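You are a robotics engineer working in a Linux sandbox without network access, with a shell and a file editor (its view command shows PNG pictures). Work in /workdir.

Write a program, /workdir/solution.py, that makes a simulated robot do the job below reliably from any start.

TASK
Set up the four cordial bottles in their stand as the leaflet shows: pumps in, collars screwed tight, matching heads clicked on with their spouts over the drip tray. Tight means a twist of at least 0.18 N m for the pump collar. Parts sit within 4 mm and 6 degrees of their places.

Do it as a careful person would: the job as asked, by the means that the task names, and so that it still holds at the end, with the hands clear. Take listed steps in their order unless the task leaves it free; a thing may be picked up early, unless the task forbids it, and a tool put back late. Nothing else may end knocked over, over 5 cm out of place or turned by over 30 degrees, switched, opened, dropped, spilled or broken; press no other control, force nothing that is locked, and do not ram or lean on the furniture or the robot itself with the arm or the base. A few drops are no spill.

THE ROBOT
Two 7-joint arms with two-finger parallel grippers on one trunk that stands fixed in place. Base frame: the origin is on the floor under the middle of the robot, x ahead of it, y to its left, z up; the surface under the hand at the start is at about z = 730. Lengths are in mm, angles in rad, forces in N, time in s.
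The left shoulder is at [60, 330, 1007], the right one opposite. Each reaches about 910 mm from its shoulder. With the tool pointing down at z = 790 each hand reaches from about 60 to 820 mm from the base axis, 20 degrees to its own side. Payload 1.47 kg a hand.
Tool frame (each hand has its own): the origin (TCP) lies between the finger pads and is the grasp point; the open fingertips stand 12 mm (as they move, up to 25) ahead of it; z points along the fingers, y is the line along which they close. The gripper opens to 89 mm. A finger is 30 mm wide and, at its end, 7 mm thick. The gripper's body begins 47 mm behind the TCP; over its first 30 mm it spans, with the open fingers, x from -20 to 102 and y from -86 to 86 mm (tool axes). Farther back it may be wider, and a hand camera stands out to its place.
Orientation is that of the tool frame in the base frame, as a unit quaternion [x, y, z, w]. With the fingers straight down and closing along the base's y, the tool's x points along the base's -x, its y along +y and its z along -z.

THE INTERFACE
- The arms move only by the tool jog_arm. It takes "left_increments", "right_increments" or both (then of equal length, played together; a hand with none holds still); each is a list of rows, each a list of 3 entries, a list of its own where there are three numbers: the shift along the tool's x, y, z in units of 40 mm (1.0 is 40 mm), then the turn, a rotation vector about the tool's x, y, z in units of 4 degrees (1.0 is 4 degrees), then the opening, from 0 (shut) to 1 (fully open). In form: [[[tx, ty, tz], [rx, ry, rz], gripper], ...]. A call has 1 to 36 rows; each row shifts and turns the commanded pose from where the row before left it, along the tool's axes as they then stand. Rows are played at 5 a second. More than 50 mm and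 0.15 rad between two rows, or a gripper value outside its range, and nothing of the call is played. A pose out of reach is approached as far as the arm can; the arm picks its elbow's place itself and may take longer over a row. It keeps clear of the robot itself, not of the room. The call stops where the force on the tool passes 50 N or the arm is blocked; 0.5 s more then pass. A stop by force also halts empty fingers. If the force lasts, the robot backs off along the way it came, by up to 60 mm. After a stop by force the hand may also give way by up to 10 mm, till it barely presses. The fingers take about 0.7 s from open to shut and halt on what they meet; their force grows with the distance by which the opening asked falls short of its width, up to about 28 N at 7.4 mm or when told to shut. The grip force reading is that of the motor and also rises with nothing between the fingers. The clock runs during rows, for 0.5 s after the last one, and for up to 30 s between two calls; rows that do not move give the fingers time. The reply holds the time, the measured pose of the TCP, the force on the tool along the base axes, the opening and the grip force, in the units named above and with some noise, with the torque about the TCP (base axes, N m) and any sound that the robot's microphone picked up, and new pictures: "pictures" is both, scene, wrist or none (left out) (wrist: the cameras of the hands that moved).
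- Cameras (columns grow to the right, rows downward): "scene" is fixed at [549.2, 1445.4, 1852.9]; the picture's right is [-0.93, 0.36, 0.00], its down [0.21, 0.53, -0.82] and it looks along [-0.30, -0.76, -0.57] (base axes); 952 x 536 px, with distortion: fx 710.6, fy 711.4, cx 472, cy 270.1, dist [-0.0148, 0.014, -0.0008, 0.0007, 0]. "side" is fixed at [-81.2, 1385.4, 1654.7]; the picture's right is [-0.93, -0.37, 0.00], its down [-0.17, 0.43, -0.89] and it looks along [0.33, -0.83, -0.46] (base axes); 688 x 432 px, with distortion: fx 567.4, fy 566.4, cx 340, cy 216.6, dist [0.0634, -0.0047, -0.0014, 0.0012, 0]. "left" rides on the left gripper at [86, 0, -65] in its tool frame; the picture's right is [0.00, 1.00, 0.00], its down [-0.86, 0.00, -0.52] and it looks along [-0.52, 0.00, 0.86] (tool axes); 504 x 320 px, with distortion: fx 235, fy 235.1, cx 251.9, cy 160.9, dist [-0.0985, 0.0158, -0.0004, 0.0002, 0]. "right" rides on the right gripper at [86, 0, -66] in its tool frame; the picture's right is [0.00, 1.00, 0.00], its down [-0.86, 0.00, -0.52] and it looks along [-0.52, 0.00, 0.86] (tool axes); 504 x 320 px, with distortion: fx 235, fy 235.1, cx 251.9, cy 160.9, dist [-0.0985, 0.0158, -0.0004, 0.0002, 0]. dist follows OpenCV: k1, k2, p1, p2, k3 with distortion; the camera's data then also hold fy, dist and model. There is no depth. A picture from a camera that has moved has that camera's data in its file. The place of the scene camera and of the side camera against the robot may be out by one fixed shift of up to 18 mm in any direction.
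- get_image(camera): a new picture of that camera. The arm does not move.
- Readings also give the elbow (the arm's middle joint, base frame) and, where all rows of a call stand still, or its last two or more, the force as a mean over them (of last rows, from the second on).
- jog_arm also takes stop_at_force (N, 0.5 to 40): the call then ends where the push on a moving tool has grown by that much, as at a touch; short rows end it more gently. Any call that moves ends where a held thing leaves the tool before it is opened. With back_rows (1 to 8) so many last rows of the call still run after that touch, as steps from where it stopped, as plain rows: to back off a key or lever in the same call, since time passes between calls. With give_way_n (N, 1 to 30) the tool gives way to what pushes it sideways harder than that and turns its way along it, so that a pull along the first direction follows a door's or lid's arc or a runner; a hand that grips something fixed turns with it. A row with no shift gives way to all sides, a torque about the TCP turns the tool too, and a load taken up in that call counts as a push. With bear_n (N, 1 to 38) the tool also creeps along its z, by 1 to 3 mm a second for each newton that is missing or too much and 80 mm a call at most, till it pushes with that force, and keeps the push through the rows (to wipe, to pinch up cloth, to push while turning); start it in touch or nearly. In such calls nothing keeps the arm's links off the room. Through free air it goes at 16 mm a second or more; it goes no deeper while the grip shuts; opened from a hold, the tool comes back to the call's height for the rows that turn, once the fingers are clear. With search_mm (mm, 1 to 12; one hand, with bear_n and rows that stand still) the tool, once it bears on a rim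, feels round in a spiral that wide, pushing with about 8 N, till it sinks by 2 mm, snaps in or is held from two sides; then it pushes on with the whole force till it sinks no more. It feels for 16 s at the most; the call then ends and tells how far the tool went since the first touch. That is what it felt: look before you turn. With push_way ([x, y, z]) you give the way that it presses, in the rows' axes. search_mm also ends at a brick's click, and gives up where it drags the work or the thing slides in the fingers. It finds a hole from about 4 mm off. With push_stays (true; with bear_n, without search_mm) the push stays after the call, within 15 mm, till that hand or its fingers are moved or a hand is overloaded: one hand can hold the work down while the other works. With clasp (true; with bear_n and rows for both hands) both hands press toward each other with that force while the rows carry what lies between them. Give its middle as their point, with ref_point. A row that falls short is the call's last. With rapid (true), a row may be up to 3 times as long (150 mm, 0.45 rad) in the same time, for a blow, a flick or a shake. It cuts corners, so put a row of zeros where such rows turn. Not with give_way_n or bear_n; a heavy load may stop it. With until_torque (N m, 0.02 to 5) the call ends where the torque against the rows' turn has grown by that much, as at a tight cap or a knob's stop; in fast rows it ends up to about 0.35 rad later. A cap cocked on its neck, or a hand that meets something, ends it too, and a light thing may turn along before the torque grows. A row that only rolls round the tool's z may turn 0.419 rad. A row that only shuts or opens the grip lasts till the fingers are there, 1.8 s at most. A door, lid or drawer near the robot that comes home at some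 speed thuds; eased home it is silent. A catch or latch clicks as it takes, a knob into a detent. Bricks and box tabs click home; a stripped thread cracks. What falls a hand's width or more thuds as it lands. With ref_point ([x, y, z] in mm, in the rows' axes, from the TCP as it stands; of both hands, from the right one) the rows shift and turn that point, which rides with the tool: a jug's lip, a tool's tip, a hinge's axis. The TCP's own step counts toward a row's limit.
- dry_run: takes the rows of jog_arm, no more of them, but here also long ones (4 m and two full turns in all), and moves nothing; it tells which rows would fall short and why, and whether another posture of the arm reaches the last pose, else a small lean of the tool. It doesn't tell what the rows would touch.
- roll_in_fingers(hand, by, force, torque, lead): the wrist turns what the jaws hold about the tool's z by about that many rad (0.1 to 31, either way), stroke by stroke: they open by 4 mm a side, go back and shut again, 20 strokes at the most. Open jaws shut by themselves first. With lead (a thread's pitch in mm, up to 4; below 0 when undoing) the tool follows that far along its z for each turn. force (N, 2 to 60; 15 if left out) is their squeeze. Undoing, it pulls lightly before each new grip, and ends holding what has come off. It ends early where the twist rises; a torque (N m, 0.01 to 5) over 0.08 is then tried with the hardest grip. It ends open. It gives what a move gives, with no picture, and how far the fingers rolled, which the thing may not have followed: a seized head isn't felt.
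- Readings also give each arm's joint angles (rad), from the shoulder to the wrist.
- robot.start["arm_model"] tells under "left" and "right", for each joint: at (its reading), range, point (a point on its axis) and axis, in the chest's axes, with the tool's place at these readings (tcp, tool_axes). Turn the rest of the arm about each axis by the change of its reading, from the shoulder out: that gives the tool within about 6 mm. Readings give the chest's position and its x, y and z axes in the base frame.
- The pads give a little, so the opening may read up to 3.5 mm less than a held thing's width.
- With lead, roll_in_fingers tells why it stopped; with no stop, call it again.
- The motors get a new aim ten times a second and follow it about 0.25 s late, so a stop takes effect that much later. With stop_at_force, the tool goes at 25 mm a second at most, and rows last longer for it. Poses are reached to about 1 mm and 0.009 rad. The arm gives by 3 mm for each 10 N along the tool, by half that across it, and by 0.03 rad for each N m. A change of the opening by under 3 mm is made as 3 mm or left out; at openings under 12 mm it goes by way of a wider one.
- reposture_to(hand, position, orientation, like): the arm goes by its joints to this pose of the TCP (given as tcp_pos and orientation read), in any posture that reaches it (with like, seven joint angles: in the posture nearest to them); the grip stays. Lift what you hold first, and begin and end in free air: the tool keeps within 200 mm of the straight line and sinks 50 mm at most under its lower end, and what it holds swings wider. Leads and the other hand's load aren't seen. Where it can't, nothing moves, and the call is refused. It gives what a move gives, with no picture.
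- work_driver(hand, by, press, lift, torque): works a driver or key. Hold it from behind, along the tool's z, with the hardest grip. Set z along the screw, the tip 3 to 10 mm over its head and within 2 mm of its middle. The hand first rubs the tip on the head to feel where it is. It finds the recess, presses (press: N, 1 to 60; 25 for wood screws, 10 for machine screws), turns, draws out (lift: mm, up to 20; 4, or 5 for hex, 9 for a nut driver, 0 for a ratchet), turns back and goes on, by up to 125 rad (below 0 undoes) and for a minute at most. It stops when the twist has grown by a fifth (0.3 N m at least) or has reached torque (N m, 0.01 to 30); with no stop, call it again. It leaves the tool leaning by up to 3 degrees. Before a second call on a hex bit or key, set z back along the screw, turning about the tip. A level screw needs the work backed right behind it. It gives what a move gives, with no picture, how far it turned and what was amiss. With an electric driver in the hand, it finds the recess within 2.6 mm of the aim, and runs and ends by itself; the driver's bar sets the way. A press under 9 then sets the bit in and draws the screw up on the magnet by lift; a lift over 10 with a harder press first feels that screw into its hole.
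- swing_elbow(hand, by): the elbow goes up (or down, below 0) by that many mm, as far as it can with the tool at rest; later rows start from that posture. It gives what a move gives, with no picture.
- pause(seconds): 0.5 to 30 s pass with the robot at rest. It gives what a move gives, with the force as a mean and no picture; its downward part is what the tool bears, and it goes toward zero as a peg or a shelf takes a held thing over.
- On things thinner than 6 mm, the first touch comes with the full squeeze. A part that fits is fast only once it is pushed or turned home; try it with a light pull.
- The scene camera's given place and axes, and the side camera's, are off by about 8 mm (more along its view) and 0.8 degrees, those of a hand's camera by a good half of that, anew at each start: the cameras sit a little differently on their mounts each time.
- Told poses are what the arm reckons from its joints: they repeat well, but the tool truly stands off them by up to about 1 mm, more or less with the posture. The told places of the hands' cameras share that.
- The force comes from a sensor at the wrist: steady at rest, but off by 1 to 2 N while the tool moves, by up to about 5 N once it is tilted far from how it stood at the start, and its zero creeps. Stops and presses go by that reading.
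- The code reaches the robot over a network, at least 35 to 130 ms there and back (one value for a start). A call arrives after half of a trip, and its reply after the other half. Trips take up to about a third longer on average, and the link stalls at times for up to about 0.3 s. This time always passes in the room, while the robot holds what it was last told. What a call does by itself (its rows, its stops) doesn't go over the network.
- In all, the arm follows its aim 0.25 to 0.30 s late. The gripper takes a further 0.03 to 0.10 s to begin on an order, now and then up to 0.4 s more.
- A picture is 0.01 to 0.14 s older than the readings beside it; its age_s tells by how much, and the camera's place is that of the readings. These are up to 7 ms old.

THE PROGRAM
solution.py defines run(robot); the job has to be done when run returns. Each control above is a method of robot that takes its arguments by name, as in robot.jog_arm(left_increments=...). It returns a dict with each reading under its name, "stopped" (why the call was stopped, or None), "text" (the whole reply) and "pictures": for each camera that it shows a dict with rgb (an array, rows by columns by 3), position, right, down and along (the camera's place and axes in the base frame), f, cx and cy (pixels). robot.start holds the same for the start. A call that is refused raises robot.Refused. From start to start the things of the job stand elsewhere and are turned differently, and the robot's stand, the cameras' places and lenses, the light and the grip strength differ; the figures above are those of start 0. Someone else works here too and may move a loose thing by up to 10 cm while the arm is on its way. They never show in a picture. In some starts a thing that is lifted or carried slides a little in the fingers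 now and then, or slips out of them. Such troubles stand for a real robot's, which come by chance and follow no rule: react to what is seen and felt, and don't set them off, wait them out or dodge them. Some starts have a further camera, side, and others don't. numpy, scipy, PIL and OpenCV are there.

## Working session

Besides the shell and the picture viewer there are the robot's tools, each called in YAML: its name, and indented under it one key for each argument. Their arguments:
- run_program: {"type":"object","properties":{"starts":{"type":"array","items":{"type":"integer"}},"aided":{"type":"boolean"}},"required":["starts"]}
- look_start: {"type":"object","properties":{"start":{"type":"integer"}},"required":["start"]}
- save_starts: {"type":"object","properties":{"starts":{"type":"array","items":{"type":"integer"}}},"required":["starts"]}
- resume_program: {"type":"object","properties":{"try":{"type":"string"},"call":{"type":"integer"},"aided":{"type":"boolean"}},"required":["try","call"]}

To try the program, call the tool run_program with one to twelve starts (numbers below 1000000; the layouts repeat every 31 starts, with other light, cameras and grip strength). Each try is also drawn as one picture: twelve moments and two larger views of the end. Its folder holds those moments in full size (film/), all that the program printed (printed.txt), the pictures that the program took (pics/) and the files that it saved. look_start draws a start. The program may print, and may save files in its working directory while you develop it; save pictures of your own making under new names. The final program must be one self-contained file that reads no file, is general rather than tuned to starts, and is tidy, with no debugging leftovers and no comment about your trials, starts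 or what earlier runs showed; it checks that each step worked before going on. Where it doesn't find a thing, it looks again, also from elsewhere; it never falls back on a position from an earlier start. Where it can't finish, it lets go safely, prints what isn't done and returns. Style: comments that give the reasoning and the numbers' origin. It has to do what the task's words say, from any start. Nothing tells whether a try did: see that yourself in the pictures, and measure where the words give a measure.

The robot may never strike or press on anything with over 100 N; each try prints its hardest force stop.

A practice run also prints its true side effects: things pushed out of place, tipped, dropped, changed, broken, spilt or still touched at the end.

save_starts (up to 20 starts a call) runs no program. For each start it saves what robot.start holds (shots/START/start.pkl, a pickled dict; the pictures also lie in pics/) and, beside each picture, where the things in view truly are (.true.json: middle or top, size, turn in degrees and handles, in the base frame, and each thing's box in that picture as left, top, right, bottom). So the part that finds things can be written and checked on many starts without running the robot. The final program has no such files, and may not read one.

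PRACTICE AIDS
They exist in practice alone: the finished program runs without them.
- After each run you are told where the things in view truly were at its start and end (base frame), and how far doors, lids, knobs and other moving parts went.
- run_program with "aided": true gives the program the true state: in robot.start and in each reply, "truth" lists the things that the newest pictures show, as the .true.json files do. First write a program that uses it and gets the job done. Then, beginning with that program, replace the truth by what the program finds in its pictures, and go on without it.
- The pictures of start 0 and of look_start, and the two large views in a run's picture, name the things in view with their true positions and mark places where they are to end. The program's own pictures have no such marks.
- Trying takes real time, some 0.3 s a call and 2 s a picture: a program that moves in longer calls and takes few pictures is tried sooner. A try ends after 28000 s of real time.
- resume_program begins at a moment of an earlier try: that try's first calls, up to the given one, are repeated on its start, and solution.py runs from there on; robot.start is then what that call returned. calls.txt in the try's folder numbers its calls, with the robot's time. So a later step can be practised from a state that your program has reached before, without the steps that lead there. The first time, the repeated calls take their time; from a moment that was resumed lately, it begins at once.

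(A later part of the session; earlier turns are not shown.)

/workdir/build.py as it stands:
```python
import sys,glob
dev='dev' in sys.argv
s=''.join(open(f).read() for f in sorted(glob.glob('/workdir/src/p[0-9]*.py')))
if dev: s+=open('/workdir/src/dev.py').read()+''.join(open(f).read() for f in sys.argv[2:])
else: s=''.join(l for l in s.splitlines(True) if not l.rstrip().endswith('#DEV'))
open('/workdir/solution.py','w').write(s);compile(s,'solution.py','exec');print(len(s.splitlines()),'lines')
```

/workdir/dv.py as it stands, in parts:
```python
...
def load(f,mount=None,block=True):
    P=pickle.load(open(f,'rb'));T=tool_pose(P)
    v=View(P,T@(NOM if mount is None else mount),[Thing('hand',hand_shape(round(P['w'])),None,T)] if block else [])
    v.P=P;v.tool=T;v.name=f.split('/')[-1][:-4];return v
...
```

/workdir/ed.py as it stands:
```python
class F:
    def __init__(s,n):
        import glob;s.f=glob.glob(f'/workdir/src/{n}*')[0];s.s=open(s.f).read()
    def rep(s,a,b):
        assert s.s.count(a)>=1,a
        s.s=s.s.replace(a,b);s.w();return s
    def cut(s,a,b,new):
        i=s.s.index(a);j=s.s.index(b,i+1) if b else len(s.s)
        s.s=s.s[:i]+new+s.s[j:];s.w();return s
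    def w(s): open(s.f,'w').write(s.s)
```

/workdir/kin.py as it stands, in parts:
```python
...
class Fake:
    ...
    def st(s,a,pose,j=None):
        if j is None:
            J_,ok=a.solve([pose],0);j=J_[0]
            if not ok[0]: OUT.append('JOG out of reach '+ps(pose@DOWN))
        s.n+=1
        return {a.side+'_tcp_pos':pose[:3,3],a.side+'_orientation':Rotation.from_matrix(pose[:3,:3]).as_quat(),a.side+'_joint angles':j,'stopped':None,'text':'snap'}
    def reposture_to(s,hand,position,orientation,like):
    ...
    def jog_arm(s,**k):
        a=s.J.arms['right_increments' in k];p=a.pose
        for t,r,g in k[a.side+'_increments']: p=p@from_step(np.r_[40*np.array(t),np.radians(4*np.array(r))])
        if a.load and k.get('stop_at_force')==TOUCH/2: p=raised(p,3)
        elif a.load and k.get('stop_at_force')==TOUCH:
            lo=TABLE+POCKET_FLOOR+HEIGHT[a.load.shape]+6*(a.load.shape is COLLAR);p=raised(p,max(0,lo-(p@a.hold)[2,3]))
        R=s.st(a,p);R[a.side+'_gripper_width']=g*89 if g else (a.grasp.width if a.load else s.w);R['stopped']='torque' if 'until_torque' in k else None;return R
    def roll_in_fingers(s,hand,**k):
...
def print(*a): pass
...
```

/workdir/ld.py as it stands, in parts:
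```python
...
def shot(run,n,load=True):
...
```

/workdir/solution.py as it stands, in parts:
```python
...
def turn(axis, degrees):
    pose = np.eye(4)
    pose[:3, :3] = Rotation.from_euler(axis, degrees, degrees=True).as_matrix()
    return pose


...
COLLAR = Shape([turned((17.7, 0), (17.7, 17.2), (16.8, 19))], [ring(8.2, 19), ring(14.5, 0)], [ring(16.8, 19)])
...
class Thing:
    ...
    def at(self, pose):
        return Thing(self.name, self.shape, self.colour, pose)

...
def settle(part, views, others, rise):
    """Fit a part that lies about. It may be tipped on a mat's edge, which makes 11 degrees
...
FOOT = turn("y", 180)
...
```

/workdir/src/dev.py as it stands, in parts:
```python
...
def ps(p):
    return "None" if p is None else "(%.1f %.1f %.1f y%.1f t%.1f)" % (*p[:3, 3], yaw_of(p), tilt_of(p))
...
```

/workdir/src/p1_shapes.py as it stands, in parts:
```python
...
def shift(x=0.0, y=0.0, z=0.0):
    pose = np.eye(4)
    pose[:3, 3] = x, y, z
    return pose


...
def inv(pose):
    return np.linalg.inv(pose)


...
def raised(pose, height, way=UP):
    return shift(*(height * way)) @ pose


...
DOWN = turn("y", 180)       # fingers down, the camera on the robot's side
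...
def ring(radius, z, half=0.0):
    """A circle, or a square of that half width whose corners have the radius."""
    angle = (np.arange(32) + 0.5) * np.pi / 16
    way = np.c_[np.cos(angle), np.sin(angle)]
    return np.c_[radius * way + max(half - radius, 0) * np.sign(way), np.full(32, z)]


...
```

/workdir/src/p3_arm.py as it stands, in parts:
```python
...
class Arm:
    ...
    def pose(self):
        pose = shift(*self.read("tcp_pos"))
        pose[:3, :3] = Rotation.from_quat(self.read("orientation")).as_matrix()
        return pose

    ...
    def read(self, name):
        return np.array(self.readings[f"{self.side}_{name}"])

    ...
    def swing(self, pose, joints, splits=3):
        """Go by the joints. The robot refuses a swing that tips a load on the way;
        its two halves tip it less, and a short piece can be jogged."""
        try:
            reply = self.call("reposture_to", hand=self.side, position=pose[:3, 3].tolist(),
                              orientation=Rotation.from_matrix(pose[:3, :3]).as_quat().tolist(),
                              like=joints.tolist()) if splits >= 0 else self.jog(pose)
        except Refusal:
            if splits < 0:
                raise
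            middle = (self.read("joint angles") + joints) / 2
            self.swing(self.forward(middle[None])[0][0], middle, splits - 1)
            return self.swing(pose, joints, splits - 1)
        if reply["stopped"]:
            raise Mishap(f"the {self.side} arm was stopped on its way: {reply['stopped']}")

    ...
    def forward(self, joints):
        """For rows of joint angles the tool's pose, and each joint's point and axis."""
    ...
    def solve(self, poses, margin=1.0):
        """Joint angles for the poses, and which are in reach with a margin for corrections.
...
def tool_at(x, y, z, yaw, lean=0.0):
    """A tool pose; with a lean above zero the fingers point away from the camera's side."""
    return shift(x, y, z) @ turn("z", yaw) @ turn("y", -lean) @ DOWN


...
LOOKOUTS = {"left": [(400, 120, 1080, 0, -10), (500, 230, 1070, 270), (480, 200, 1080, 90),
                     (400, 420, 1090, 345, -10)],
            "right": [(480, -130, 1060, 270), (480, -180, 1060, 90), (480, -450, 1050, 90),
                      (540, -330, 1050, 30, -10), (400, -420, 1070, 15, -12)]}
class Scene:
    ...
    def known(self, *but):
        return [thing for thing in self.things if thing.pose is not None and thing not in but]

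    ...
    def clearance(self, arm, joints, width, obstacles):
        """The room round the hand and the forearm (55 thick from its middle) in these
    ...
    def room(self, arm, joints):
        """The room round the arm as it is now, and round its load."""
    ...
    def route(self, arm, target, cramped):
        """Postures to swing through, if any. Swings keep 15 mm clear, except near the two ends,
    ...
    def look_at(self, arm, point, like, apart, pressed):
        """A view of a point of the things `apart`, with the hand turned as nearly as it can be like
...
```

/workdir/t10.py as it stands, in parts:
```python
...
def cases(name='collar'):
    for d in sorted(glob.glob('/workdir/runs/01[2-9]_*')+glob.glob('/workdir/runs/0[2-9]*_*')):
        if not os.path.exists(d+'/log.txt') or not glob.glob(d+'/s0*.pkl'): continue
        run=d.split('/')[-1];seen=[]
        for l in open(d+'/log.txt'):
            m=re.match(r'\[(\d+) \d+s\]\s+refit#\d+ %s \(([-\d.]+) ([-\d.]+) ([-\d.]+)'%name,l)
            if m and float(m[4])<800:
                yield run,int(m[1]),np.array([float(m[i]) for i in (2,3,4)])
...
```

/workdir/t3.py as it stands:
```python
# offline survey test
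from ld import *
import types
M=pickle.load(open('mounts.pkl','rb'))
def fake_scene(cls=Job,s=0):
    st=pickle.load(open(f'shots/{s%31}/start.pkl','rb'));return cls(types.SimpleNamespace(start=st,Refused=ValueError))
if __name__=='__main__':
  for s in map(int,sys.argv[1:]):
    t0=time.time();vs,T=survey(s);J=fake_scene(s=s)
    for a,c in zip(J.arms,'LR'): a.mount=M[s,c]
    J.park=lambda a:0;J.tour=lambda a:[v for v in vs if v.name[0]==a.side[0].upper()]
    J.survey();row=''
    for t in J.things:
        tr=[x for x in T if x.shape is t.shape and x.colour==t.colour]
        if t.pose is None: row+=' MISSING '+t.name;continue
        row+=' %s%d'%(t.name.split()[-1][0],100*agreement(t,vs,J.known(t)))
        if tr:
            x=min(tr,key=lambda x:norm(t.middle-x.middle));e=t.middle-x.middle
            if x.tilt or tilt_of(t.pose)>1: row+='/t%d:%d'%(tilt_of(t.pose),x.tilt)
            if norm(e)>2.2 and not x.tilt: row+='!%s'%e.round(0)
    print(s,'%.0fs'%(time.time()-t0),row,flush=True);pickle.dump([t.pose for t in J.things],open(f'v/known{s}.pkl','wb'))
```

```bash
cd /workdir && awk -F'[[ ]' '$2>=322 && $2<=345' runs/019_start93/log.txt | cut -c1-200
```

```text
[322 708s]      . r repo  (647.9 -342.4 858.2 y149.7 t25.8) w 51.6 F [ 0.6 -0.5  0.1] T [ 0.08  0.07 -0.03] 
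[323 709s]      . r repo  (636.4 -336.6 830.9 y149.7 t25.8) w 51.6 F [ 0.3 -0.4  0. ] T [ 0.06  0.04 -0.03] 
[324 710s]      . r jog_  (636.6 -336.6 831.7 y149.7 t25.8) w 51.6 F [ 0.7 -0.3  0.1] T [ 0.06  0.08 -0.01] 
[324 710s]   refit#144 collar (625.4 -330.3 733.2 y0.5 t10.6) d [-3.   2.5  0. ] agr 0.41 ERR [-1.1  2.  -1.4] tilt 15
[325 712s]      . r jog_ {'stop_at_force': 6} (633.6 -333.8 792.9 y149.6 t25.3) w 51.6 F [ 0.4 -0.3  0.1] T [ 0.05  0.05 -0.02] 
[326 713s]      . r jog_  (633.7 -334.0 793.4 y149.6 t25.3) w 51.6 F [ 0.5 -0.3  0. ] T [ 0.05  0.07 -0.02] 
[326 713s]   refit#145 collar (625.1 -332.0 734.8 y0.8 t15.8) d [ 0.7 -1.3  1.4] agr 0.65 ERR [-0.4  0.6 -0. ] tilt 15
[327 714s]      . r jog_  (636.6 -337.5 831.1 y150.2 t25.6) w 51.6 F [ 0.3 -0.4 -0.6] T [ 0.09  0.06 -0.03] 
[327 714s] TAKE collar right cost 20.9 grasp 9.5 foot 0 tool (637.0 -333.9 766.5 y164.6 t30.7) way [0. 0. 1.]
[328 716s]      . r jog_  (636.6 -337.4 831.1 y150.2 t25.6) w 51.6 F [ 0.4 -0.2 -0.1] T [ 0.05  0.07 -0.02] 
[329 718s]      . r repo  (638.2 -333.6 832.5 y164.7 t30.7) w 51.6 F [ 0.8 -0.9  0.8] T [ 0.13  0.06 -0.06] 
[330 719s]      . r jog_  (637.5 -333.6 831.8 y164.7 t30.8) w 51.6 F [ 0.7 -0.4  0.1] T [ 0.06  0.08 -0.04] 
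[330 719s]   refit#146 collar (625.5 -332.4 734.8 y0.8 t15.8) d [ 0.5 -0.4 -0. ] agr 0.61 ERR [ 0.1  0.3 -0. ] tilt 15
[331 721s]      . r jog_ {'stop_at_force': 6} (637.3 -334.8 794.4 y164.7 t30.8) w 51.6 F [ 0.4 -0.6  0.2] T [ 0.11  0.03 -0.06] 
[332 722s]      . r jog_  (637.5 -334.7 794.8 y164.7 t30.8) w 51.6 F [ 0.5 -0.4  0.2] T [ 0.08  0.05 -0.05] 
[332 722s]   refit#147 collar (625.3 -332.5 734.8 y0.8 t15.8) d [-0.2 -0.1  0. ] agr 0.64 ERR [-0.1  0.2 -0. ] tilt 15
[333 723s]      . r jog_ {'stop_at_force': 6} (636.8 -334.2 766.4 y164.7 t30.8) w 51.6 F [ 0.6 -0.3  0. ] T [ 0.06  0.07 -0.03] 
[334 724s]      . r jog_  (636.9 -334.0 766.6 y164.7 t30.8) w 35.6 F [ 0.7 -0.5  0.2] T [ 0.08  0.06 -0.04] 
[335 726s]      . r jog_  (637.0 -334.2 831.2 y164.7 t30.9) w 35.6 F [ 0.5 -0.6 -0.2] T [ 0.09  0.08 -0.06] 
[336 727s]      . r jog_  (637.2 -334.2 831.5 y164.7 t30.8) w 35.6 F [ 0.7 -0.6 -0.1] T [ 0.1   0.1  -0.05] 
[336 727s]   hold#148 collar change [0.8 -0.1 0.0 | 0.0 0.0 0.0] vs nominal [0.4 -0.1 -0.0 | 0.0 0.0 0.0] agr 0.52 ERR [-0.5  0.5  0.1] tilt 15
[336 727s] PLACE right cost 10.0 grasp 9.5 foot 0 tool (394.4 9.0 913.8 y-133.2 t15.0) way [0. 0. 1.]
[337 732s]      . r jog_ {'stop_at_force': 6} (637.1 -334.2 861.2 y164.7 t30.8) w 35.6 F [ 0.7 -0.4  0. ] T [ 0.08  0.08 -0.05] 
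[337 732s] MISHAP the right arm has no free way
[338 734s]      . r repo  (634.6 -304.9 891.5 y164.7 t30.9) w 35.6 F [ 0.3 -0.8 -0.5] T [ 0.13  0.08 -0.08] 
[339 738s]      . r repo  (454.5 -463.8 1080.2 y14.7 t12.2) w 35.6 F [ 0.  -0.2 -0.2] T [ 0.03  0.01 -0.02] 
[340 739s]      . r repo  (400.0 -419.7 1070.3 y14.9 t12.1) w 35.6 F [ 0.2 -0.3 -0.2] T [ 0.05  0.04 -0.02] 
[341 746s]      . l repo  (399.4 120.1 1080.2 y0.1 t10.0) w 68.0 F [-0.2 -0.1  0.1] T [ 0.02 -0.03  0.  ] 
[342 747s]      . l jog_  (399.5 120.2 1080.1 y0.1 t10.0) w 20.4 F [-0.3  0.   0. ] T [ 0.01 -0.05  0.  ] 
[343 748s]      . l jog_  (399.5 120.2 1080.1 y0.1 t10.0) w 20.4 F [-0.3  0.   0. ] T [ 0.02 -0.04  0.  ] 
[344 754s]      . l repo  (500.5 230.3 1069.8 y-90.2 t0.2) w 20.4 F [-0.2 -0.2  0.2] T [ 0.05 -0.02  0.  ] 
[345 755s]      . l jog_  (500.4 230.2 1069.8 y-90.2 t0.2) w 50.4 F [-0.2 -0.3  0.2] T [ 0.05 -0.02  0.  ] 
```

```bash
cd /workdir && cat t19.py | head -40; cat > t23.py <<'E'
from t3 import *
v=shot('019_start93',336);J=fake_scene(s=93)
for t,x in zip(J.things,v.T): t.pose=x.pose
for t in J.things[3:]:
    if t.pose is not None and (abs((inv(J.stand.pose)@t.pose)[:2,3])<(140,60)).all(): t.base=J.stand
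L,R=J.arms
def put(a,pose,w):
    a.readings[a.side+'_tcp_pos']=pose[:3,3];a.readings[a.side+'_orientation']=Rotation.from_matrix(pose[:3,:3]).as_quat();a.readings[a.side+'_gripper_width']=w
    a.readings[a.side+'_joint angles']=a.solve([pose])[0][0]
put(R,v.D['pose'],35.6);put(L,tool_at(*LOOKOUTS['left'][-1]),89)
R.mount=v.D['mount'];R.load=J.things[v.D['load']];R.hold=inv(R.pose)@R.load.pose
tool=tool_at(394.4,9,913.8,-133.2,-15)
T=[]
J.travel=lambda a,t:T.append(t);J.view=lambda *a:0
J.look_at(R,np.array([394.4,9,914.]),tool,[J.stand],False);print(ps(T[0]@DOWN),R.solve(T)[0],R.read('joint angles'))
print(J.room(R,np.vstack([R.read('joint angles'),R.solve(T)[0]])))
for c in (0,1):
    t0=time.time();p=J.route(R,T[0],c);print([ps(x@DOWN) for x in R.forward(np.array(p))[0]] if p else None,time.time()-t0)
    p=J.route(R,tool_at(*LOOKOUTS['right'][-1]),c);print([ps(x@DOWN) for x in R.forward(np.array(p))[0]] if p else None)
for h in range(0,230,15):
    j,ok=R.solve([raised(R.pose,h)],.3);print(h,ok,J.room(R,j))
E
python3 t23.py
```

```text
# replay a survey of a dev run: t19.py run first last
from ld import *
from t3 import fake_scene
def replay(run,a,b):
    ns=[n for n in shots(run) if a<=n<=b];vs=[shot(run,n) for n in ns]
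    J=fake_scene(s=int(run.split('start')[1]))
    for t,p in zip(J.things,vs[0].D['things']): t.pose=p
    J.pockets=dict(zip(COLOURS,POCKET_X))
    for t in sorted(J.known(J.stand,J.rack,J.leaflet),key=lambda t:HEIGHT[t.shape]):
        for c in COLOURS:
            if norm((t.pose-J.seat(t.shape,c))[:3,3])<10: t.base=J.stand;J.stacks[c].append(t)
        if t.shape is PUMP and not t.base and tilt_of(t.pose)<5: t.base=J.rack
    return J,vs
if __name__=='__main__':
    J,vs=replay(sys.argv[1],int(sys.argv[2]),int(sys.argv[3]))
    t0=time.time();print(J.appraise(J.stand,J.stand.pose,vs,False)[0])
    r=J.riders(J.stand)
    for s in search(J.stand,r,vs,J.known(J.stand,*r),1,0):
        sc,p=J.appraise(J.stand,s,vs,False);print(ps(s),'->',ps(p),'%.2f'%sc,time.time()-t0)
    J.take_stock(J.things,vs);print(time.time()-t0)
    for t in J.things: print(t.name,ps(t.pose),t.base and t.base.name)
(354.8 -28.2 972.9 y-133.2 t15.0) [[ 0.79472406 -0.34422417  0.          2.45272506  0.00818031  0.77149516 -0.02734624]] [-0.04221904  1.10398523  0.          0.71770397  0.07753537  1.85206649  0.21483025]
[18.05155377 28.92973581]
None 0.31053686141967773
None
None 3.222731351852417
None
0 [ True] [18.05155377]
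15 [ True] [11.69410883]
30 [ True] [11.69418169]
45 [False] [11.69427641]
60 [False] [11.81883068]
75 [False] [11.27859181]
90 [False] [22.38905601]
105 [False] [14.71013539]
120 [False] [-10.14845816]
135 [False] [-5.31154806]
150 [False] [-3.35407579]
165 [False] [-3.35046804]
180 [False] [-3.24861316]
195 [False] [-3.15181593]
210 [False] [-3.06022897]
225 [False] [-2.9739637]
```

```bash
cd /workdir && python3 - <<'E'
from ed import F
F('p3').rep("((30, 30), (70, 10), (70, 70))","((30, 30), (30, 60), (70, 10), (70, 70))")
E
python3 t23.py | head -7; grep -n "FOOT" src/p3_arm.py; rm -f _e.py
```

```text
(354.8 -28.2 972.9 y-133.2 t15.0) [[ 0.79472406 -0.34422417  0.          2.45272506  0.00818031  0.77149516 -0.02734624]] [-0.04221904  1.10398523  0.          0.71770397  0.07753537  1.85206649  0.21483025]
[18.05155377 28.92973581]
None 0.3067660331726074
None
None 3.8288116455078125
None
0 [ True] [18.05155377]
452:                cases.append((0.06, settle(thing.at(start @ shift(z=COLLAR.high[2]) @ FOOT), views, others).pose))
```

```bash
cd /workdir && cat >> t23.py <<'E'
print('---')
for far,rise in ((30,30),(30,60),(60,60)):
  for aside in ring(far,rise)[::4]:
    j,ok=R.solve([shift(*aside)@R.pose],.3)
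    if ok: print(aside.round(),J.room(R,np.linspace(R.read('joint angles'),j[0],7)).round())
for t in J.known():
    print(t.name,[J.clearance(R,R.solve([raised(R.pose,h)],.3)[0],36,[t])[0].round() for h in (0,15,30)],end='; ')
E
python3 t23.py | sed -n '/---/,$p'
```

```text
---
[-3. 30. 30.] [18. 17. 12. 10. 10.  9.  8.]
[-23.  19.  30.] [18. 15. 12.  7.  2. -3. -8.]
[-30.  -3.  30.] [ 18.  14.  10.   5.   0.  -6. -10.]
[-19. -23.  30.] [18. 16. 12.  7.  2. -3. -7.]
[-23.  19.  60.] [18. 12.  5.  1. -3. -6. -3.]
[-30.  -3.  60.] [ 18.  12.   4.  -1.  -3. -11.  -5.]
[-19. -23.  60.] [18. 12.  7.  4.  0. -2. -3.]
[-6. 60. 60.] [18. 12. 11. 10.  8.  6.  5.]
[-46.  38.  60.] [ 18.  11.   1.  -7. -10. -10.  -9.]
[-60.  -6.  60.] [ 18.  11.  -0. -10. -11.  -9. -11.]
[-38. -46.  60.] [ 18.  12.   2.  -4.  -6. -11.  -6.]
stand [40.0, 40.0, 40.0]; pump rack [18.0, 12.0, 12.0]; leaflet [28.0, 30.0, 30.0]; teal bottle [40.0, 40.0, 40.0]; green bottle [40.0, 40.0, 40.0]; red bottle [40.0, 40.0, 40.0]; yellow bottle [40.0, 40.0, 40.0]; pump [40.0, 40.0, 40.0]; pump [40.0, 40.0, 40.0]; pump [40.0, 40.0, 40.0]; pump [40.0, 40.0, 40.0]; teal head [40.0, 40.0, 40.0]; green head [40.0, 40.0, 40.0]; red head [40.0, 40.0, 40.0]; yellow head [40.0, 40.0, 40.0]; collar [40.0, 40.0, 40.0]; collar [40.0, 40.0, 40.0]; collar [40.0, 40.0, 40.0]; collar [0.0, 4.0, 18.0]; 
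```

```bash
cd /workdir && python3 - <<'E'
from ed import F
F('p3').rep("((30, 30), (30, 60), (70, 10), (70, 70))","((30, 30), (70, 10), (70, 70))").rep('''                cases.append((0.06, settle(thing.at(start @ shift(z=COLLAR.high[2]) @ FOOT), views, others).pose))
''','''                upset = thing.at(start @ shift(z=COLLAR.high[2]) @ turn("y", 180))
                cases.append((0.06, settle(upset, views, others).pose))
''')
E
python3 build.py dev && python3 -c "import ast;ast.parse(open('solution.py').read())" && wc -l solution.py
```

```text
1841 lines
1841 solution.py
```

run_program:
  starts: [125,126,129,132,135,136,139,143,144,147,148,149]
  aided: true

```text
start 125: the program ran to its end; ended at 1159 s after 586 calls; force stops 0; side effects: none; picture: runs/020_start125/film.png
truly, at the start (base frame, mm): bottle stand middle [563.0, -51.0, 758.0], turned -16.0 degrees; cordial bottle middle [629.0, 335.0, 807.0], turned -74.0 degrees; pump middle [700.0, -237.0, 825.0], turned -90.0 degrees; cordial bottle middle [501.0, 324.0, 807.0], turned 83.0 degrees; pump middle [700.0, -299.0, 825.0], turned -90.0 degrees; cordial bottle middle [531.0, 193.0, 807.0], turned 143.0 degrees; pump middle [700.0, -361.0, 825.0], turned -90.0 degrees; cordial bottle middle [443.0, 222.0, 807.0], turned 64.0 degrees; pump middle [700.0, -423.0, 825.0], turned -90.0 degrees; pump collar middle [628.0, -210.0, 745.0], turned -70.0 degrees; pump head middle [502.0, -297.0, 748.0], turned -90.0 degrees; pump collar middle [571.0, -348.0, 745.0], turned -83.0 degrees; pump head middle [482.0, -483.0, 748.0], turned -2.0 degrees; pump collar middle [426.0, -292.0, 743.0], turned 86.0 degrees; pump head middle [601.0, -283.0, 748.0], turned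 -73.0 degrees; pump collar middle [675.0, -480.0, 743.0], turned 77.0 degrees
truly, at the end (base frame, mm): bottle stand middle [563.0, -51.0, 758.0], turned -16.0 degrees; cordial bottle middle [470.0, 4.0, 817.0], turned -107.0 degrees; pump middle [672.0, -53.0, 847.0], turned -74.0 degrees; cordial bottle middle [537.0, -15.0, 817.0], turned 72.0 degrees; pump middle [537.0, -15.0, 847.0], turned -81.0 degrees; cordial bottle middle [605.0, -34.0, 817.0], turned 163.0 degrees; pump middle [470.0, 4.0, 847.0], turned -26.0 degrees; cordial bottle middle [672.0, -53.0, 817.0], turned -17.0 degrees; pump middle [605.0, -33.0, 847.0], turned -55.0 degrees; pump collar middle [605.0, -34.0, 883.0], turned -93.0 degrees; pump head middle [464.0, -18.0, 929.0], turned -15.0 degrees; pump collar middle [672.0, -53.0, 883.0], turned -30.0 degrees; pump head middle [531.0, -37.0, 929.0], turned -16.0 degrees; pump collar middle [537.0, -15.0, 883.0], turned -101.0 degrees; pump head middle [598.0, -55.0, 929.0], turned -16.0 degrees; pump collar middle [470.0, 4.0, 883.0], turned -140.0 degrees
Looking round again: the fingers did not close on the green head.

start 126: the program ran to its end; ended at 1089 s after 546 calls; force stops 0; side effects: none; picture: runs/020_start126/film.png
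truly, at the start (base frame, mm): bottle stand middle [529.0, 97.0, 758.0], turned -177.0 degrees; cordial bottle middle [601.0, 491.0, 807.0], turned -90.0 degrees; pump middle [650.0, -87.0, 825.0], turned -90.0 degrees; cordial bottle middle [397.0, 314.0, 807.0], turned -144.0 degrees; pump middle [650.0, -149.0, 825.0], turned -90.0 degrees; cordial bottle middle [579.0, 400.0, 807.0], turned -171.0 degrees; pump middle [650.0, -211.0, 825.0], turned -90.0 degrees; cordial bottle middle [481.0, 436.0, 807.0], turned 30.0 degrees; pump middle [650.0, -273.0, 825.0], turned -90.0 degrees; pump collar middle [438.0, -13.0, 739.0], turned 95.0 degrees; pump head middle [475.0, -149.0, 748.0], turned -136.0 degrees; pump collar middle [605.0, -112.0, 745.0], turned -93.0 degrees; pump head middle [491.0, -305.0, 748.0], turned 81.0 degrees; pump collar middle [569.0, -45.0, 745.0], turned -41.0 degrees; pump head middle [378.0, -34.0, 742.0], turned -8.0 degrees; pump collar middle [591.0, -323.0, 745.0], turned 1.0 degrees
truly, at the end (base frame, mm): bottle stand middle [529.0, 97.0, 758.0], turned -177.0 degrees; cordial bottle middle [636.0, 75.0, 817.0], turned -88.0 degrees; pump middle [426.0, 64.0, 847.0], turned -76.0 degrees; cordial bottle middle [566.0, 72.0, 817.0], turned -179.0 degrees; pump middle [496.0, 67.0, 847.0], turned -50.0 degrees; cordial bottle middle [496.0, 68.0, 817.0], turned -178.0 degrees; pump middle [635.0, 75.0, 847.0], turned -52.0 degrees; cordial bottle middle [426.0, 64.0, 817.0], turned 1.0 degrees; pump middle [566.0, 72.0, 847.0], turned -59.0 degrees; pump collar middle [426.0, 64.0, 883.0], turned 109.0 degrees; pump head middle [634.0, 98.0, 929.0], turned -177.0 degrees; pump collar middle [496.0, 68.0, 883.0], turned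 -36.0 degrees; pump head middle [565.0, 94.0, 929.0], turned -176.0 degrees; pump collar middle [636.0, 75.0, 883.0], turned 2.0 degrees; pump head middle [495.0, 90.0, 929.0], turned -177.0 degrees; pump collar middle [566.0, 72.0, 883.0], turned 118.0 degrees

start 129: the program ran to its end; ended at 1264 s after 596 calls; force stops 0; side effects: none; picture: runs/020_start129/film.png
truly, at the start (base frame, mm): bottle stand middle [633.0, 128.0, 758.0], turned -94.0 degrees; cordial bottle middle [622.0, 487.0, 807.0], turned 94.0 degrees; pump middle [700.0, -93.0, 825.0], turned -89.0 degrees; cordial bottle middle [503.0, 366.0, 807.0], turned 71.0 degrees; pump middle [701.0, -155.0, 825.0], turned -89.0 degrees; cordial bottle middle [610.0, 349.0, 807.0], turned -45.0 degrees; pump middle [702.0, -216.0, 825.0], turned -89.0 degrees; cordial bottle middle [445.0, 445.0, 807.0], turned -92.0 degrees; pump middle [703.0, -278.0, 825.0], turned -89.0 degrees; pump collar middle [506.0, -96.0, 745.0], turned -4.0 degrees; pump head middle [493.0, -151.0, 748.0], turned 97.0 degrees; pump collar middle [601.0, -153.0, 745.0], turned -89.0 degrees; pump head middle [473.0, -323.0, 748.0], turned 48.0 degrees; pump collar middle [602.0, -221.0, 745.0], turned -89.0 degrees; pump head middle [468.0, 0.0, 742.0], turned -137.0 degrees; pump collar middle [592.0, -302.0, 745.0], turned -67.0 degrees
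truly, at the end (base frame, mm): bottle stand middle [633.0, 128.0, 758.0], turned -94.0 degrees; cordial bottle middle [667.0, 230.0, 817.0], turned 85.0 degrees; pump middle [668.0, 231.0, 847.0], turned -76.0 degrees; cordial bottle middle [663.0, 161.0, 817.0], turned -5.0 degrees; pump middle [657.0, 91.0, 847.0], turned -76.0 degrees; cordial bottle middle [658.0, 91.0, 817.0], turned 175.0 degrees; pump middle [664.0, 162.0, 847.0], turned -47.0 degrees; cordial bottle middle [653.0, 21.0, 817.0], turned 174.0 degrees; pump middle [653.0, 22.0, 847.0], turned -80.0 degrees; pump collar middle [667.0, 230.0, 883.0], turned 31.0 degrees; pump head middle [645.0, 232.0, 929.0], turned -94.0 degrees; pump collar middle [658.0, 91.0, 883.0], turned -69.0 degrees; pump head middle [641.0, 163.0, 931.0], turned -94.0 degrees; pump collar middle [663.0, 161.0, 883.0], turned -68.0 degrees; pump head middle [635.0, 93.0, 929.0], turned -94.0 degrees; pump collar middle [653.0, 21.0, 883.0], turned -48.0 degrees
Looking round again: the fingers did not close on the green head.

start 132: the program ran to its end; ended at 1207 s after 592 calls; force stops 0; side effects: none; picture: runs/020_start132/film.png
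truly, at the start (base frame, mm): bottle stand middle [508.0, 86.0, 758.0], turned -98.0 degrees; cordial bottle middle [530.0, 486.0, 807.0], turned -45.0 degrees; pump middle [600.0, -137.0, 825.0], turned -90.0 degrees; cordial bottle middle [536.0, 345.0, 807.0], turned -96.0 degrees; pump middle [600.0, -199.0, 825.0], turned -90.0 degrees; cordial bottle middle [350.0, 441.0, 807.0], turned -63.0 degrees; pump middle [600.0, -261.0, 825.0], turned -90.0 degrees; cordial bottle middle [363.0, 279.0, 807.0], turned 64.0 degrees; pump middle [600.0, -323.0, 825.0], turned -90.0 degrees; pump collar middle [332.0, -310.0, 744.0], turned 171.0 degrees; pump head middle [349.0, -81.0, 742.0], turned -85.0 degrees; pump collar middle [533.0, -178.0, 745.0], turned 75.0 degrees; pump head middle [418.0, -333.0, 748.0], turned -113.0 degrees; pump collar middle [469.0, -226.0, 745.0], turned 136.0 degrees; pump head middle [390.0, -158.0, 748.0], turned -15.0 degrees; pump collar middle [495.0, -357.0, 745.0], turned 85.0 degrees
truly, at the end (base frame, mm): bottle stand middle [508.0, 86.0, 758.0], turned -98.0 degrees; cordial bottle middle [550.0, 186.0, 817.0], turned -99.0 degrees; pump middle [540.0, 117.0, 847.0], turned -60.0 degrees; cordial bottle middle [540.0, 117.0, 817.0], turned 171.0 degrees; pump middle [531.0, 48.0, 847.0], turned -60.0 degrees; cordial bottle middle [531.0, 47.0, 817.0], turned 171.0 degrees; pump middle [550.0, 186.0, 847.0], turned -59.0 degrees; cordial bottle middle [522.0, -22.0, 817.0], turned 81.0 degrees; pump middle [522.0, -22.0, 847.0], turned -48.0 degrees; pump collar middle [522.0, -22.0, 883.0], turned -64.0 degrees; pump head middle [527.0, 189.0, 929.0], turned -97.0 degrees; pump collar middle [540.0, 117.0, 883.0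], turned -164.0 degrees; pump head middle [518.0, 120.0, 930.0], turned -98.0 degrees; pump collar middle [550.0, 186.0, 883.0], turned 167.0 degrees; pump head middle [509.0, 51.0, 929.0], turned -98.0 degrees; pump collar middle [531.0, 47.0, 883.0], turned 145.0 degrees
Looking round again: the green bottle did not stay in its seat.

start 135: the program ran to its end; ended at 1177 s after 593 calls; force stops 0; side effects: none; picture: runs/020_start135/film.png
truly, at the start (base frame, mm): bottle stand middle [512.0, 130.0, 758.0], turned -90.0 degrees; cordial bottle middle [503.0, 488.0, 807.0], turned -107.0 degrees; pump middle [600.0, -87.0, 825.0], turned -90.0 degrees; cordial bottle middle [397.0, 554.0, 807.0], turned 92.0 degrees; pump middle [600.0, -149.0, 825.0], turned -90.0 degrees; cordial bottle middle [484.0, 346.0, 807.0], turned 121.0 degrees; pump middle [600.0, -211.0, 825.0], turned -90.0 degrees; cordial bottle middle [360.0, 386.0, 807.0], turned 110.0 degrees; pump middle [600.0, -273.0, 825.0], turned -90.0 degrees; pump collar middle [369.0, -11.0, 739.0], turned 160.0 degrees; pump head middle [402.0, -147.0, 748.0], turned -90.0 degrees; pump collar middle [532.0, -95.0, 745.0], turned 168.0 degrees; pump head middle [541.0, -325.0, 742.0], turned -106.0 degrees; pump collar middle [485.0, -183.0, 745.0], turned -156.0 degrees; pump head middle [453.0, -89.0, 748.0], turned -84.0 degrees; pump collar middle [457.0, -325.0, 744.0], turned -87.0 degrees
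truly, at the end (base frame, mm): bottle stand middle [513.0, 130.0, 758.0], turned -90.0 degrees; cordial bottle middle [540.0, 235.0, 817.0], turned -92.0 degrees; pump middle [541.0, 235.0, 847.0], turned -73.0 degrees; cordial bottle middle [540.0, 165.0, 817.0], turned 1.0 degrees; pump middle [540.0, 95.0, 847.0], turned -73.0 degrees; cordial bottle middle [540.0, 95.0, 817.0], turned -2.0 degrees; pump middle [540.0, 165.0, 847.0], turned -51.0 degrees; cordial bottle middle [540.0, 25.0, 817.0], turned -2.0 degrees; pump middle [540.0, 25.0, 847.0], turned -71.0 degrees; pump collar middle [540.0, 25.0, 883.0], turned 163.0 degrees; pump head middle [518.0, 235.0, 929.0], turned -90.0 degrees; pump collar middle [540.0, 95.0, 883.0], turned -78.0 degrees; pump head middle [517.0, 165.0, 929.0], turned -91.0 degrees; pump collar middle [540.0, 235.0, 883.0], turned -130.0 degrees; pump head middle [517.0, 95.0, 929.0], turned -91.0 degrees; pump collar middle [540.0, 165.0, 883.0], turned 13.0 degrees
Looking round again: the red head has slipped out of the fingers.

start 136: the program ran to its end; ended at 1209 s after 570 calls; force stops 0; side effects: none; picture: runs/020_start136/film.png
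truly, at the start (base frame, mm): bottle stand middle [440.0, 121.0, 758.0], turned 171.0 degrees; cordial bottle middle [470.0, 440.0, 807.0], turned -120.0 degrees; pump middle [550.0, -137.0, 825.0], turned -90.0 degrees; cordial bottle middle [302.0, 357.0, 807.0], turned -62.0 degrees; pump middle [550.0, -199.0, 825.0], turned -90.0 degrees; cordial bottle middle [343.0, 479.0, 807.0], turned 129.0 degrees; pump middle [550.0, -261.0, 825.0], turned -90.0 degrees; cordial bottle middle [473.0, 327.0, 807.0], turned -91.0 degrees; pump middle [550.0, -323.0, 825.0], turned -90.0 degrees; pump collar middle [449.0, -203.0, 745.0], turned -91.0 degrees; pump head middle [369.0, -176.0, 748.0], turned 101.0 degrees; pump collar middle [277.0, -161.0, 743.0], turned 120.0 degrees; pump head middle [353.0, -374.0, 748.0], turned 19.0 degrees; pump collar middle [486.0, -264.0, 745.0], turned -93.0 degrees; pump head middle [342.0, -261.0, 748.0], turned -69.0 degrees; pump collar middle [432.0, -348.0, 745.0], turned 58.0 degrees
truly, at the end (base frame, mm): bottle stand middle [441.0, 121.0, 758.0], turned 170.0 degrees; cordial bottle middle [540.0, 77.0, 817.0], turned -101.0 degrees; pump middle [401.0, 99.0, 847.0], turned -77.0 degrees; cordial bottle middle [471.0, 88.0, 817.0], turned -101.0 degrees; pump middle [471.0, 89.0, 847.0], turned -63.0 degrees; cordial bottle middle [402.0, 100.0, 817.0], turned 79.0 degrees; pump middle [540.0, 77.0, 847.0], turned -76.0 degrees; cordial bottle middle [333.0, 112.0, 817.0], turned -101.0 degrees; pump middle [333.0, 112.0, 847.0], turned -52.0 degrees; pump collar middle [540.0, 77.0, 883.0], turned -61.0 degrees; pump head middle [544.0, 99.0, 929.0], turned 170.0 degrees; pump collar middle [471.0, 88.0,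 883.0], turned -106.0 degrees; pump head middle [475.0, 111.0, 929.0], turned 171.0 degrees; pump collar middle [402.0, 100.0, 883.0], turned 24.0 degrees; pump head middle [405.0, 122.0, 929.0], turned 171.0 degrees; pump collar middle [333.0, 112.0, 883.0], turned 131.0 degrees
Looking round again: the collar is not where it was.

start 139: the program ran to its end; ended at 1156 s after 567 calls; force stops 0; side effects: none; picture: runs/020_start139/film.png
truly, at the start (base frame, mm): bottle stand middle [527.0, 99.0, 758.0], turned 168.0 degrees; cordial bottle middle [491.0, 416.0, 807.0], turned -139.0 degrees; pump middle [655.0, -92.0, 825.0], turned -90.0 degrees; cordial bottle middle [435.0, 554.0, 807.0], turned -94.0 degrees; pump middle [655.0, -154.0, 825.0], turned -90.0 degrees; cordial bottle middle [555.0, 317.0, 807.0], turned -111.0 degrees; pump middle [655.0, -216.0, 825.0], turned -90.0 degrees; cordial bottle middle [588.0, 401.0, 807.0], turned 12.0 degrees; pump middle [655.0, -278.0, 825.0], turned -90.0 degrees; pump collar middle [525.0, -70.0, 745.0], turned 94.0 degrees; pump head middle [503.0, -187.0, 748.0], turned 137.0 degrees; pump collar middle [587.0, -69.0, 745.0], turned -160.0 degrees; pump head middle [418.0, -288.0, 748.0], turned -46.0 degrees; pump collar middle [579.0, -265.0, 745.0], turned 104.0 degrees; pump head middle [439.0, -77.0, 748.0], turned 17.0 degrees; pump collar middle [508.0, -288.0, 745.0], turned -177.0 degrees
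truly, at the end (base frame, mm): bottle stand middle [527.0, 99.0, 758.0], turned 168.0 degrees; cordial bottle middle [625.0, 51.0, 817.0], turned 167.0 degrees; pump middle [418.0, 94.0, 847.0], turned -65.0 degrees; cordial bottle middle [556.0, 65.0, 817.0], turned -103.0 degrees; pump middle [488.0, 80.0, 847.0], turned -53.0 degrees; cordial bottle middle [487.0, 80.0, 817.0], turned 166.0 degrees; pump middle [625.0, 51.0, 847.0], turned -68.0 degrees; cordial bottle middle [419.0, 94.0, 817.0], turned -14.0 degrees; pump middle [556.0, 66.0, 847.0], turned -49.0 degrees; pump collar middle [625.0, 51.0, 883.0], turned 106.0 degrees; pump head middle [629.0, 73.0, 929.0], turned 168.0 degrees; pump collar middle [419.0, 94.0, 883.0], turned -165.0 degrees; pump head middle [560.0, 88.0, 929.0], turned 169.0 degrees; pump collar middle [487.0, 80.0, 883.0], turned 10.0 degrees; pump head middle [492.0, 102.0, 930.0], turned 169.0 degrees; pump collar middle [556.0, 65.0, 883.0], turned -150.0 degrees
Looking round again: the fingers did not close on the collar.

start 143: the program ran to its end; ended at 1171 s after 550 calls; force stops 0; side effects: none; picture: runs/020_start143/film.png
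truly, at the start (base frame, mm): bottle stand middle [469.0, 78.0, 758.0], turned -89.0 degrees; cordial bottle middle [403.0, 504.0, 807.0], turned 85.0 degrees; pump middle [600.0, -137.0, 825.0], turned -90.0 degrees; cordial bottle middle [396.0, 406.0, 807.0], turned -14.0 degrees; pump middle [600.0, -199.0, 825.0], turned -90.0 degrees; cordial bottle middle [359.0, 317.0, 807.0], turned 1.0 degrees; pump middle [600.0, -261.0, 825.0], turned -90.0 degrees; cordial bottle middle [505.0, 397.0, 807.0], turned 88.0 degrees; pump middle [600.0, -323.0, 825.0], turned -90.0 degrees; pump collar middle [536.0, -142.0, 745.0], turned -23.0 degrees; pump head middle [366.0, -219.0, 748.0], turned 83.0 degrees; pump collar middle [460.0, -141.0, 745.0], turned 132.0 degrees; pump head middle [329.0, -341.0, 742.0], turned 178.0 degrees; pump collar middle [517.0, -261.0, 745.0], turned 109.0 degrees; pump head middle [380.0, -121.0, 748.0], turned 123.0 degrees; pump collar middle [549.0, -322.0, 745.0], turned 178.0 degrees
truly, at the end (base frame, mm): bottle stand middle [469.0, 78.0, 758.0], turned -89.0 degrees; cordial bottle middle [495.0, 183.0, 817.0], turned 89.0 degrees; pump middle [497.0, -26.0, 847.0], turned -62.0 degrees; cordial bottle middle [496.0, 113.0, 817.0], turned -91.0 degrees; pump middle [496.0, 113.0, 847.0], turned -47.0 degrees; cordial bottle middle [497.0, 44.0, 817.0], turned -91.0 degrees; pump middle [495.0, 184.0, 847.0], turned -38.0 degrees; cordial bottle middle [498.0, -27.0, 817.0], turned -1.0 degrees; pump middle [498.0, 43.0, 847.0], turned -69.0 degrees; pump collar middle [497.0, 44.0, 883.0], turned 93.0 degrees; pump head middle [473.0, 183.0, 929.0], turned -89.0 degrees; pump collar middle [495.0, 183.0, 883.0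], turned 156.0 degrees; pump head middle [473.0, 113.0, 929.0], turned -89.0 degrees; pump collar middle [496.0, 113.0, 883.0], turned -3.0 degrees; pump head middle [475.0, 43.0, 929.0], turned -89.0 degrees; pump collar middle [498.0, -27.0, 883.0], turned -174.0 degrees

start 144: the program ran to its end; ended at 1216 s after 585 calls; force stops 0; side effects: none; picture: runs/020_start144/film.png
truly, at the start (base frame, mm): bottle stand middle [502.0, 26.0, 758.0], turned -92.0 degrees; cordial bottle middle [510.0, 343.0, 807.0], turned -167.0 degrees; pump middle [595.0, -211.0, 825.0], turned -88.0 degrees; cordial bottle middle [384.0, 432.0, 807.0], turned -156.0 degrees; pump middle [597.0, -273.0, 825.0], turned -88.0 degrees; cordial bottle middle [512.0, 238.0, 807.0], turned 135.0 degrees; pump middle [599.0, -335.0, 825.0], turned -88.0 degrees; cordial bottle middle [395.0, 312.0, 807.0], turned 76.0 degrees; pump middle [601.0, -397.0, 825.0], turned -88.0 degrees; pump collar middle [499.0, -334.0, 745.0], turned 140.0 degrees; pump head middle [357.0, -120.0, 742.0], turned -115.0 degrees; pump collar middle [497.0, -273.0, 745.0], turned -88.0 degrees; pump head middle [403.0, -408.0, 748.0], turned -88.0 degrees; pump collar middle [348.0, -349.0, 745.0], turned -40.0 degrees; pump head middle [414.0, -222.0, 748.0], turned 120.0 degrees; pump collar middle [521.0, -395.0, 745.0], turned 12.0 degrees
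truly, at the end (base frame, mm): bottle stand middle [502.0, 27.0, 758.0], turned -92.0 degrees; cordial bottle middle [534.0, 131.0, 817.0], turned 176.0 degrees; pump middle [534.0, 130.0, 847.0], turned -67.0 degrees; cordial bottle middle [531.0, 60.0, 817.0], turned 85.0 degrees; pump middle [528.0, -9.0, 847.0], turned -73.0 degrees; cordial bottle middle [528.0, -9.0, 817.0], turned 86.0 degrees; pump middle [525.0, -80.0, 847.0], turned -50.0 degrees; cordial bottle middle [525.0, -80.0, 817.0], turned -4.0 degrees; pump middle [532.0, 61.0, 847.0], turned -35.0 degrees; pump collar middle [531.0, 60.0, 883.0], turned 111.0 degrees; pump head middle [511.0, 131.0, 929.0], turned -92.0 degrees; pump collar middle [534.0, 131.0, 883.0], turned -112.0 degrees; pump head middle [509.0, 62.0, 929.0], turned -92.0 degrees; pump collar middle [525.0, -80.0, 883.0], turned -33.0 degrees; pump head middle [505.0, -8.0, 929.0], turned -92.0 degrees; pump collar middle [528.0, -9.0, 883.0], turned -176.0 degrees
Looking round again: the fingers did not close on the yellow head.

start 147: the program ran to its end; ended at 1100 s after 543 calls; force stops 0; side effects: none; picture: runs/020_start147/film.png
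truly, at the start (base frame, mm): bottle stand middle [561.0, 130.0, 758.0], turned -86.0 degrees; cordial bottle middle [597.0, 541.0, 807.0], turned -53.0 degrees; pump middle [650.0, -87.0, 825.0], turned -90.0 degrees; cordial bottle middle [416.0, 543.0, 807.0], turned -75.0 degrees; pump middle [650.0, -149.0, 825.0], turned -90.0 degrees; cordial bottle middle [573.0, 424.0, 807.0], turned -5.0 degrees; pump middle [650.0, -211.0, 825.0], turned -90.0 degrees; cordial bottle middle [519.0, 331.0, 807.0], turned 32.0 degrees; pump middle [650.0, -273.0, 825.0], turned -90.0 degrees; pump collar middle [562.0, -56.0, 745.0], turned -173.0 degrees; pump head middle [447.0, -110.0, 748.0], turned -82.0 degrees; pump collar middle [587.0, -144.0, 745.0], turned 41.0 degrees; pump head middle [465.0, -304.0, 748.0], turned 51.0 degrees; pump collar middle [550.0, -214.0, 745.0], turned -90.0 degrees; pump head middle [407.0, -26.0, 742.0], turned -100.0 degrees; pump collar middle [557.0, -272.0, 745.0], turned 110.0 degrees
truly, at the end (base frame, mm): bottle stand middle [561.0, 130.0, 758.0], turned -86.0 degrees; cordial bottle middle [580.0, 237.0, 817.0], turned -88.0 degrees; pump middle [580.0, 237.0, 847.0], turned -68.0 degrees; cordial bottle middle [586.0, 167.0, 817.0], turned -177.0 degrees; pump middle [596.0, 28.0, 847.0], turned -85.0 degrees; cordial bottle middle [591.0, 98.0, 817.0], turned -88.0 degrees; pump middle [586.0, 167.0, 847.0], turned -47.0 degrees; cordial bottle middle [596.0, 28.0, 817.0], turned -86.0 degrees; pump middle [591.0, 97.0, 847.0], turned -68.0 degrees; pump collar middle [580.0, 237.0, 883.0], turned -130.0 degrees; pump head middle [557.0, 236.0, 929.0], turned -86.0 degrees; pump collar middle [596.0, 28.0, 883.0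], turned 115.0 degrees; pump head middle [564.0, 165.0, 929.0], turned -85.0 degrees; pump collar middle [586.0, 167.0, 883.0], turned -50.0 degrees; pump head middle [568.0, 96.0, 929.0], turned -85.0 degrees; pump collar middle [591.0, 98.0, 883.0], turned 95.0 degrees

start 148: the program ran to its end; ended at 1168 s after 585 calls; force stops 0; side effects: none; picture: runs/020_start148/film.png
truly, at the start (base frame, mm): bottle stand middle [438.0, 53.0, 758.0], turned -175.0 degrees; cordial bottle middle [367.0, 400.0, 807.0], turned -92.0 degrees; pump middle [550.0, -187.0, 825.0], turned -90.0 degrees; cordial bottle middle [416.0, 287.0, 807.0], turned -40.0 degrees; pump middle [550.0, -249.0, 825.0], turned -90.0 degrees; cordial bottle middle [500.0, 288.0, 807.0], turned -87.0 degrees; pump middle [550.0, -311.0, 825.0], turned -90.0 degrees; cordial bottle middle [305.0, 214.0, 807.0], turned 39.0 degrees; pump middle [550.0, -373.0, 825.0], turned -90.0 degrees; pump collar middle [438.0, -278.0, 745.0], turned 7.0 degrees; pump head middle [366.0, -248.0, 748.0], turned 149.0 degrees; pump collar middle [362.0, -136.0, 744.0], turned 154.0 degrees; pump head middle [296.0, -414.0, 748.0], turned -82.0 degrees; pump collar middle [500.0, -310.0, 745.0], turned -177.0 degrees; pump head middle [286.0, -150.0, 742.0], turned -11.0 degrees; pump collar middle [423.0, -424.0, 744.0], turned -27.0 degrees
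truly, at the end (base frame, mm): bottle stand middle [438.0, 53.0, 758.0], turned -175.0 degrees; cordial bottle middle [545.0, 34.0, 817.0], turned -87.0 degrees; pump middle [405.0, 22.0, 847.0], turned -57.0 degrees; cordial bottle middle [475.0, 28.0, 817.0], turned 3.0 degrees; pump middle [545.0, 34.0, 847.0], turned -50.0 degrees; cordial bottle middle [406.0, 22.0, 817.0], turned -87.0 degrees; pump middle [336.0, 17.0, 847.0], turned -54.0 degrees; cordial bottle middle [336.0, 16.0, 817.0], turned 3.0 degrees; pump middle [475.0, 28.0, 847.0], turned -38.0 degrees; pump collar middle [545.0, 35.0, 883.0], turned -9.0 degrees; pump head middle [543.0, 57.0, 929.0], turned -175.0 degrees; pump collar middle [475.0, 28.0, 883.0], turned 106.0 degrees; pump head middle [473.0, 51.0, 929.0], turned -175.0 degrees; pump collar middle [336.0, 16.0, 883.0], turned 60.0 degrees; pump head middle [403.0, 45.0, 929.0], turned -175.0 degrees; pump collar middle [406.0, 22.0, 883.0], turned 90.0 degrees
Looking round again: the collar has slipped out of the fingers.

start 149: the program ran to its end; ended at 1134 s after 561 calls; force stops 0; side effects: none; picture: runs/020_start149/film.png
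truly, at the start (base frame, mm): bottle stand middle [589.0, 83.0, 758.0], turned -95.0 degrees; cordial bottle middle [592.0, 409.0, 807.0], turned 145.0 degrees; pump middle [650.0, -137.0, 825.0], turned -90.0 degrees; cordial bottle middle [447.0, 354.0, 807.0], turned -70.0 degrees; pump middle [650.0, -199.0, 825.0], turned -90.0 degrees; cordial bottle middle [587.0, 317.0, 807.0], turned -111.0 degrees; pump middle [650.0, -261.0, 825.0], turned -90.0 degrees; cordial bottle middle [402.0, 268.0, 807.0], turned 114.0 degrees; pump middle [650.0, -323.0, 825.0], turned -90.0 degrees; pump collar middle [380.0, -161.0, 743.0], turned 73.0 degrees; pump head middle [466.0, -196.0, 748.0], turned 170.0 degrees; pump collar middle [461.0, -70.0, 739.0], turned -28.0 degrees; pump head middle [427.0, -361.0, 742.0], turned 147.0 degrees; pump collar middle [604.0, -140.0, 745.0], turned -178.0 degrees; pump head middle [408.0, -240.0, 748.0], turned 168.0 degrees; pump collar middle [587.0, -375.0, 744.0], turned -1.0 degrees
truly, at the end (base frame, mm): bottle stand middle [589.0, 83.0, 758.0], turned -96.0 degrees; cordial bottle middle [627.0, 185.0, 817.0], turned 173.0 degrees; pump middle [613.0, 46.0, 847.0], turned -72.0 degrees; cordial bottle middle [620.0, 116.0, 817.0], turned 173.0 degrees; pump middle [627.0, 186.0, 847.0], turned -55.0 degrees; cordial bottle middle [613.0, 46.0, 817.0], turned 173.0 degrees; pump middle [620.0, 115.0, 847.0], turned -57.0 degrees; cordial bottle middle [606.0, -24.0, 817.0], turned 173.0 degrees; pump middle [606.0, -24.0, 847.0], turned -82.0 degrees; pump collar middle [627.0, 185.0, 883.0], turned -149.0 degrees; pump head middle [604.0, 188.0, 929.0], turned -96.0 degrees; pump collar middle [620.0, 116.0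, 883.0], turned -9.0 degrees; pump head middle [597.0, 118.0, 929.0], turned -96.0 degrees; pump collar middle [606.0, -24.0, 883.0], turned -175.0 degrees; pump head middle [590.0, 48.0, 929.0], turned -95.0 degrees; pump collar middle [613.0, 45.0, 883.0], turned 123.0 degrees
```

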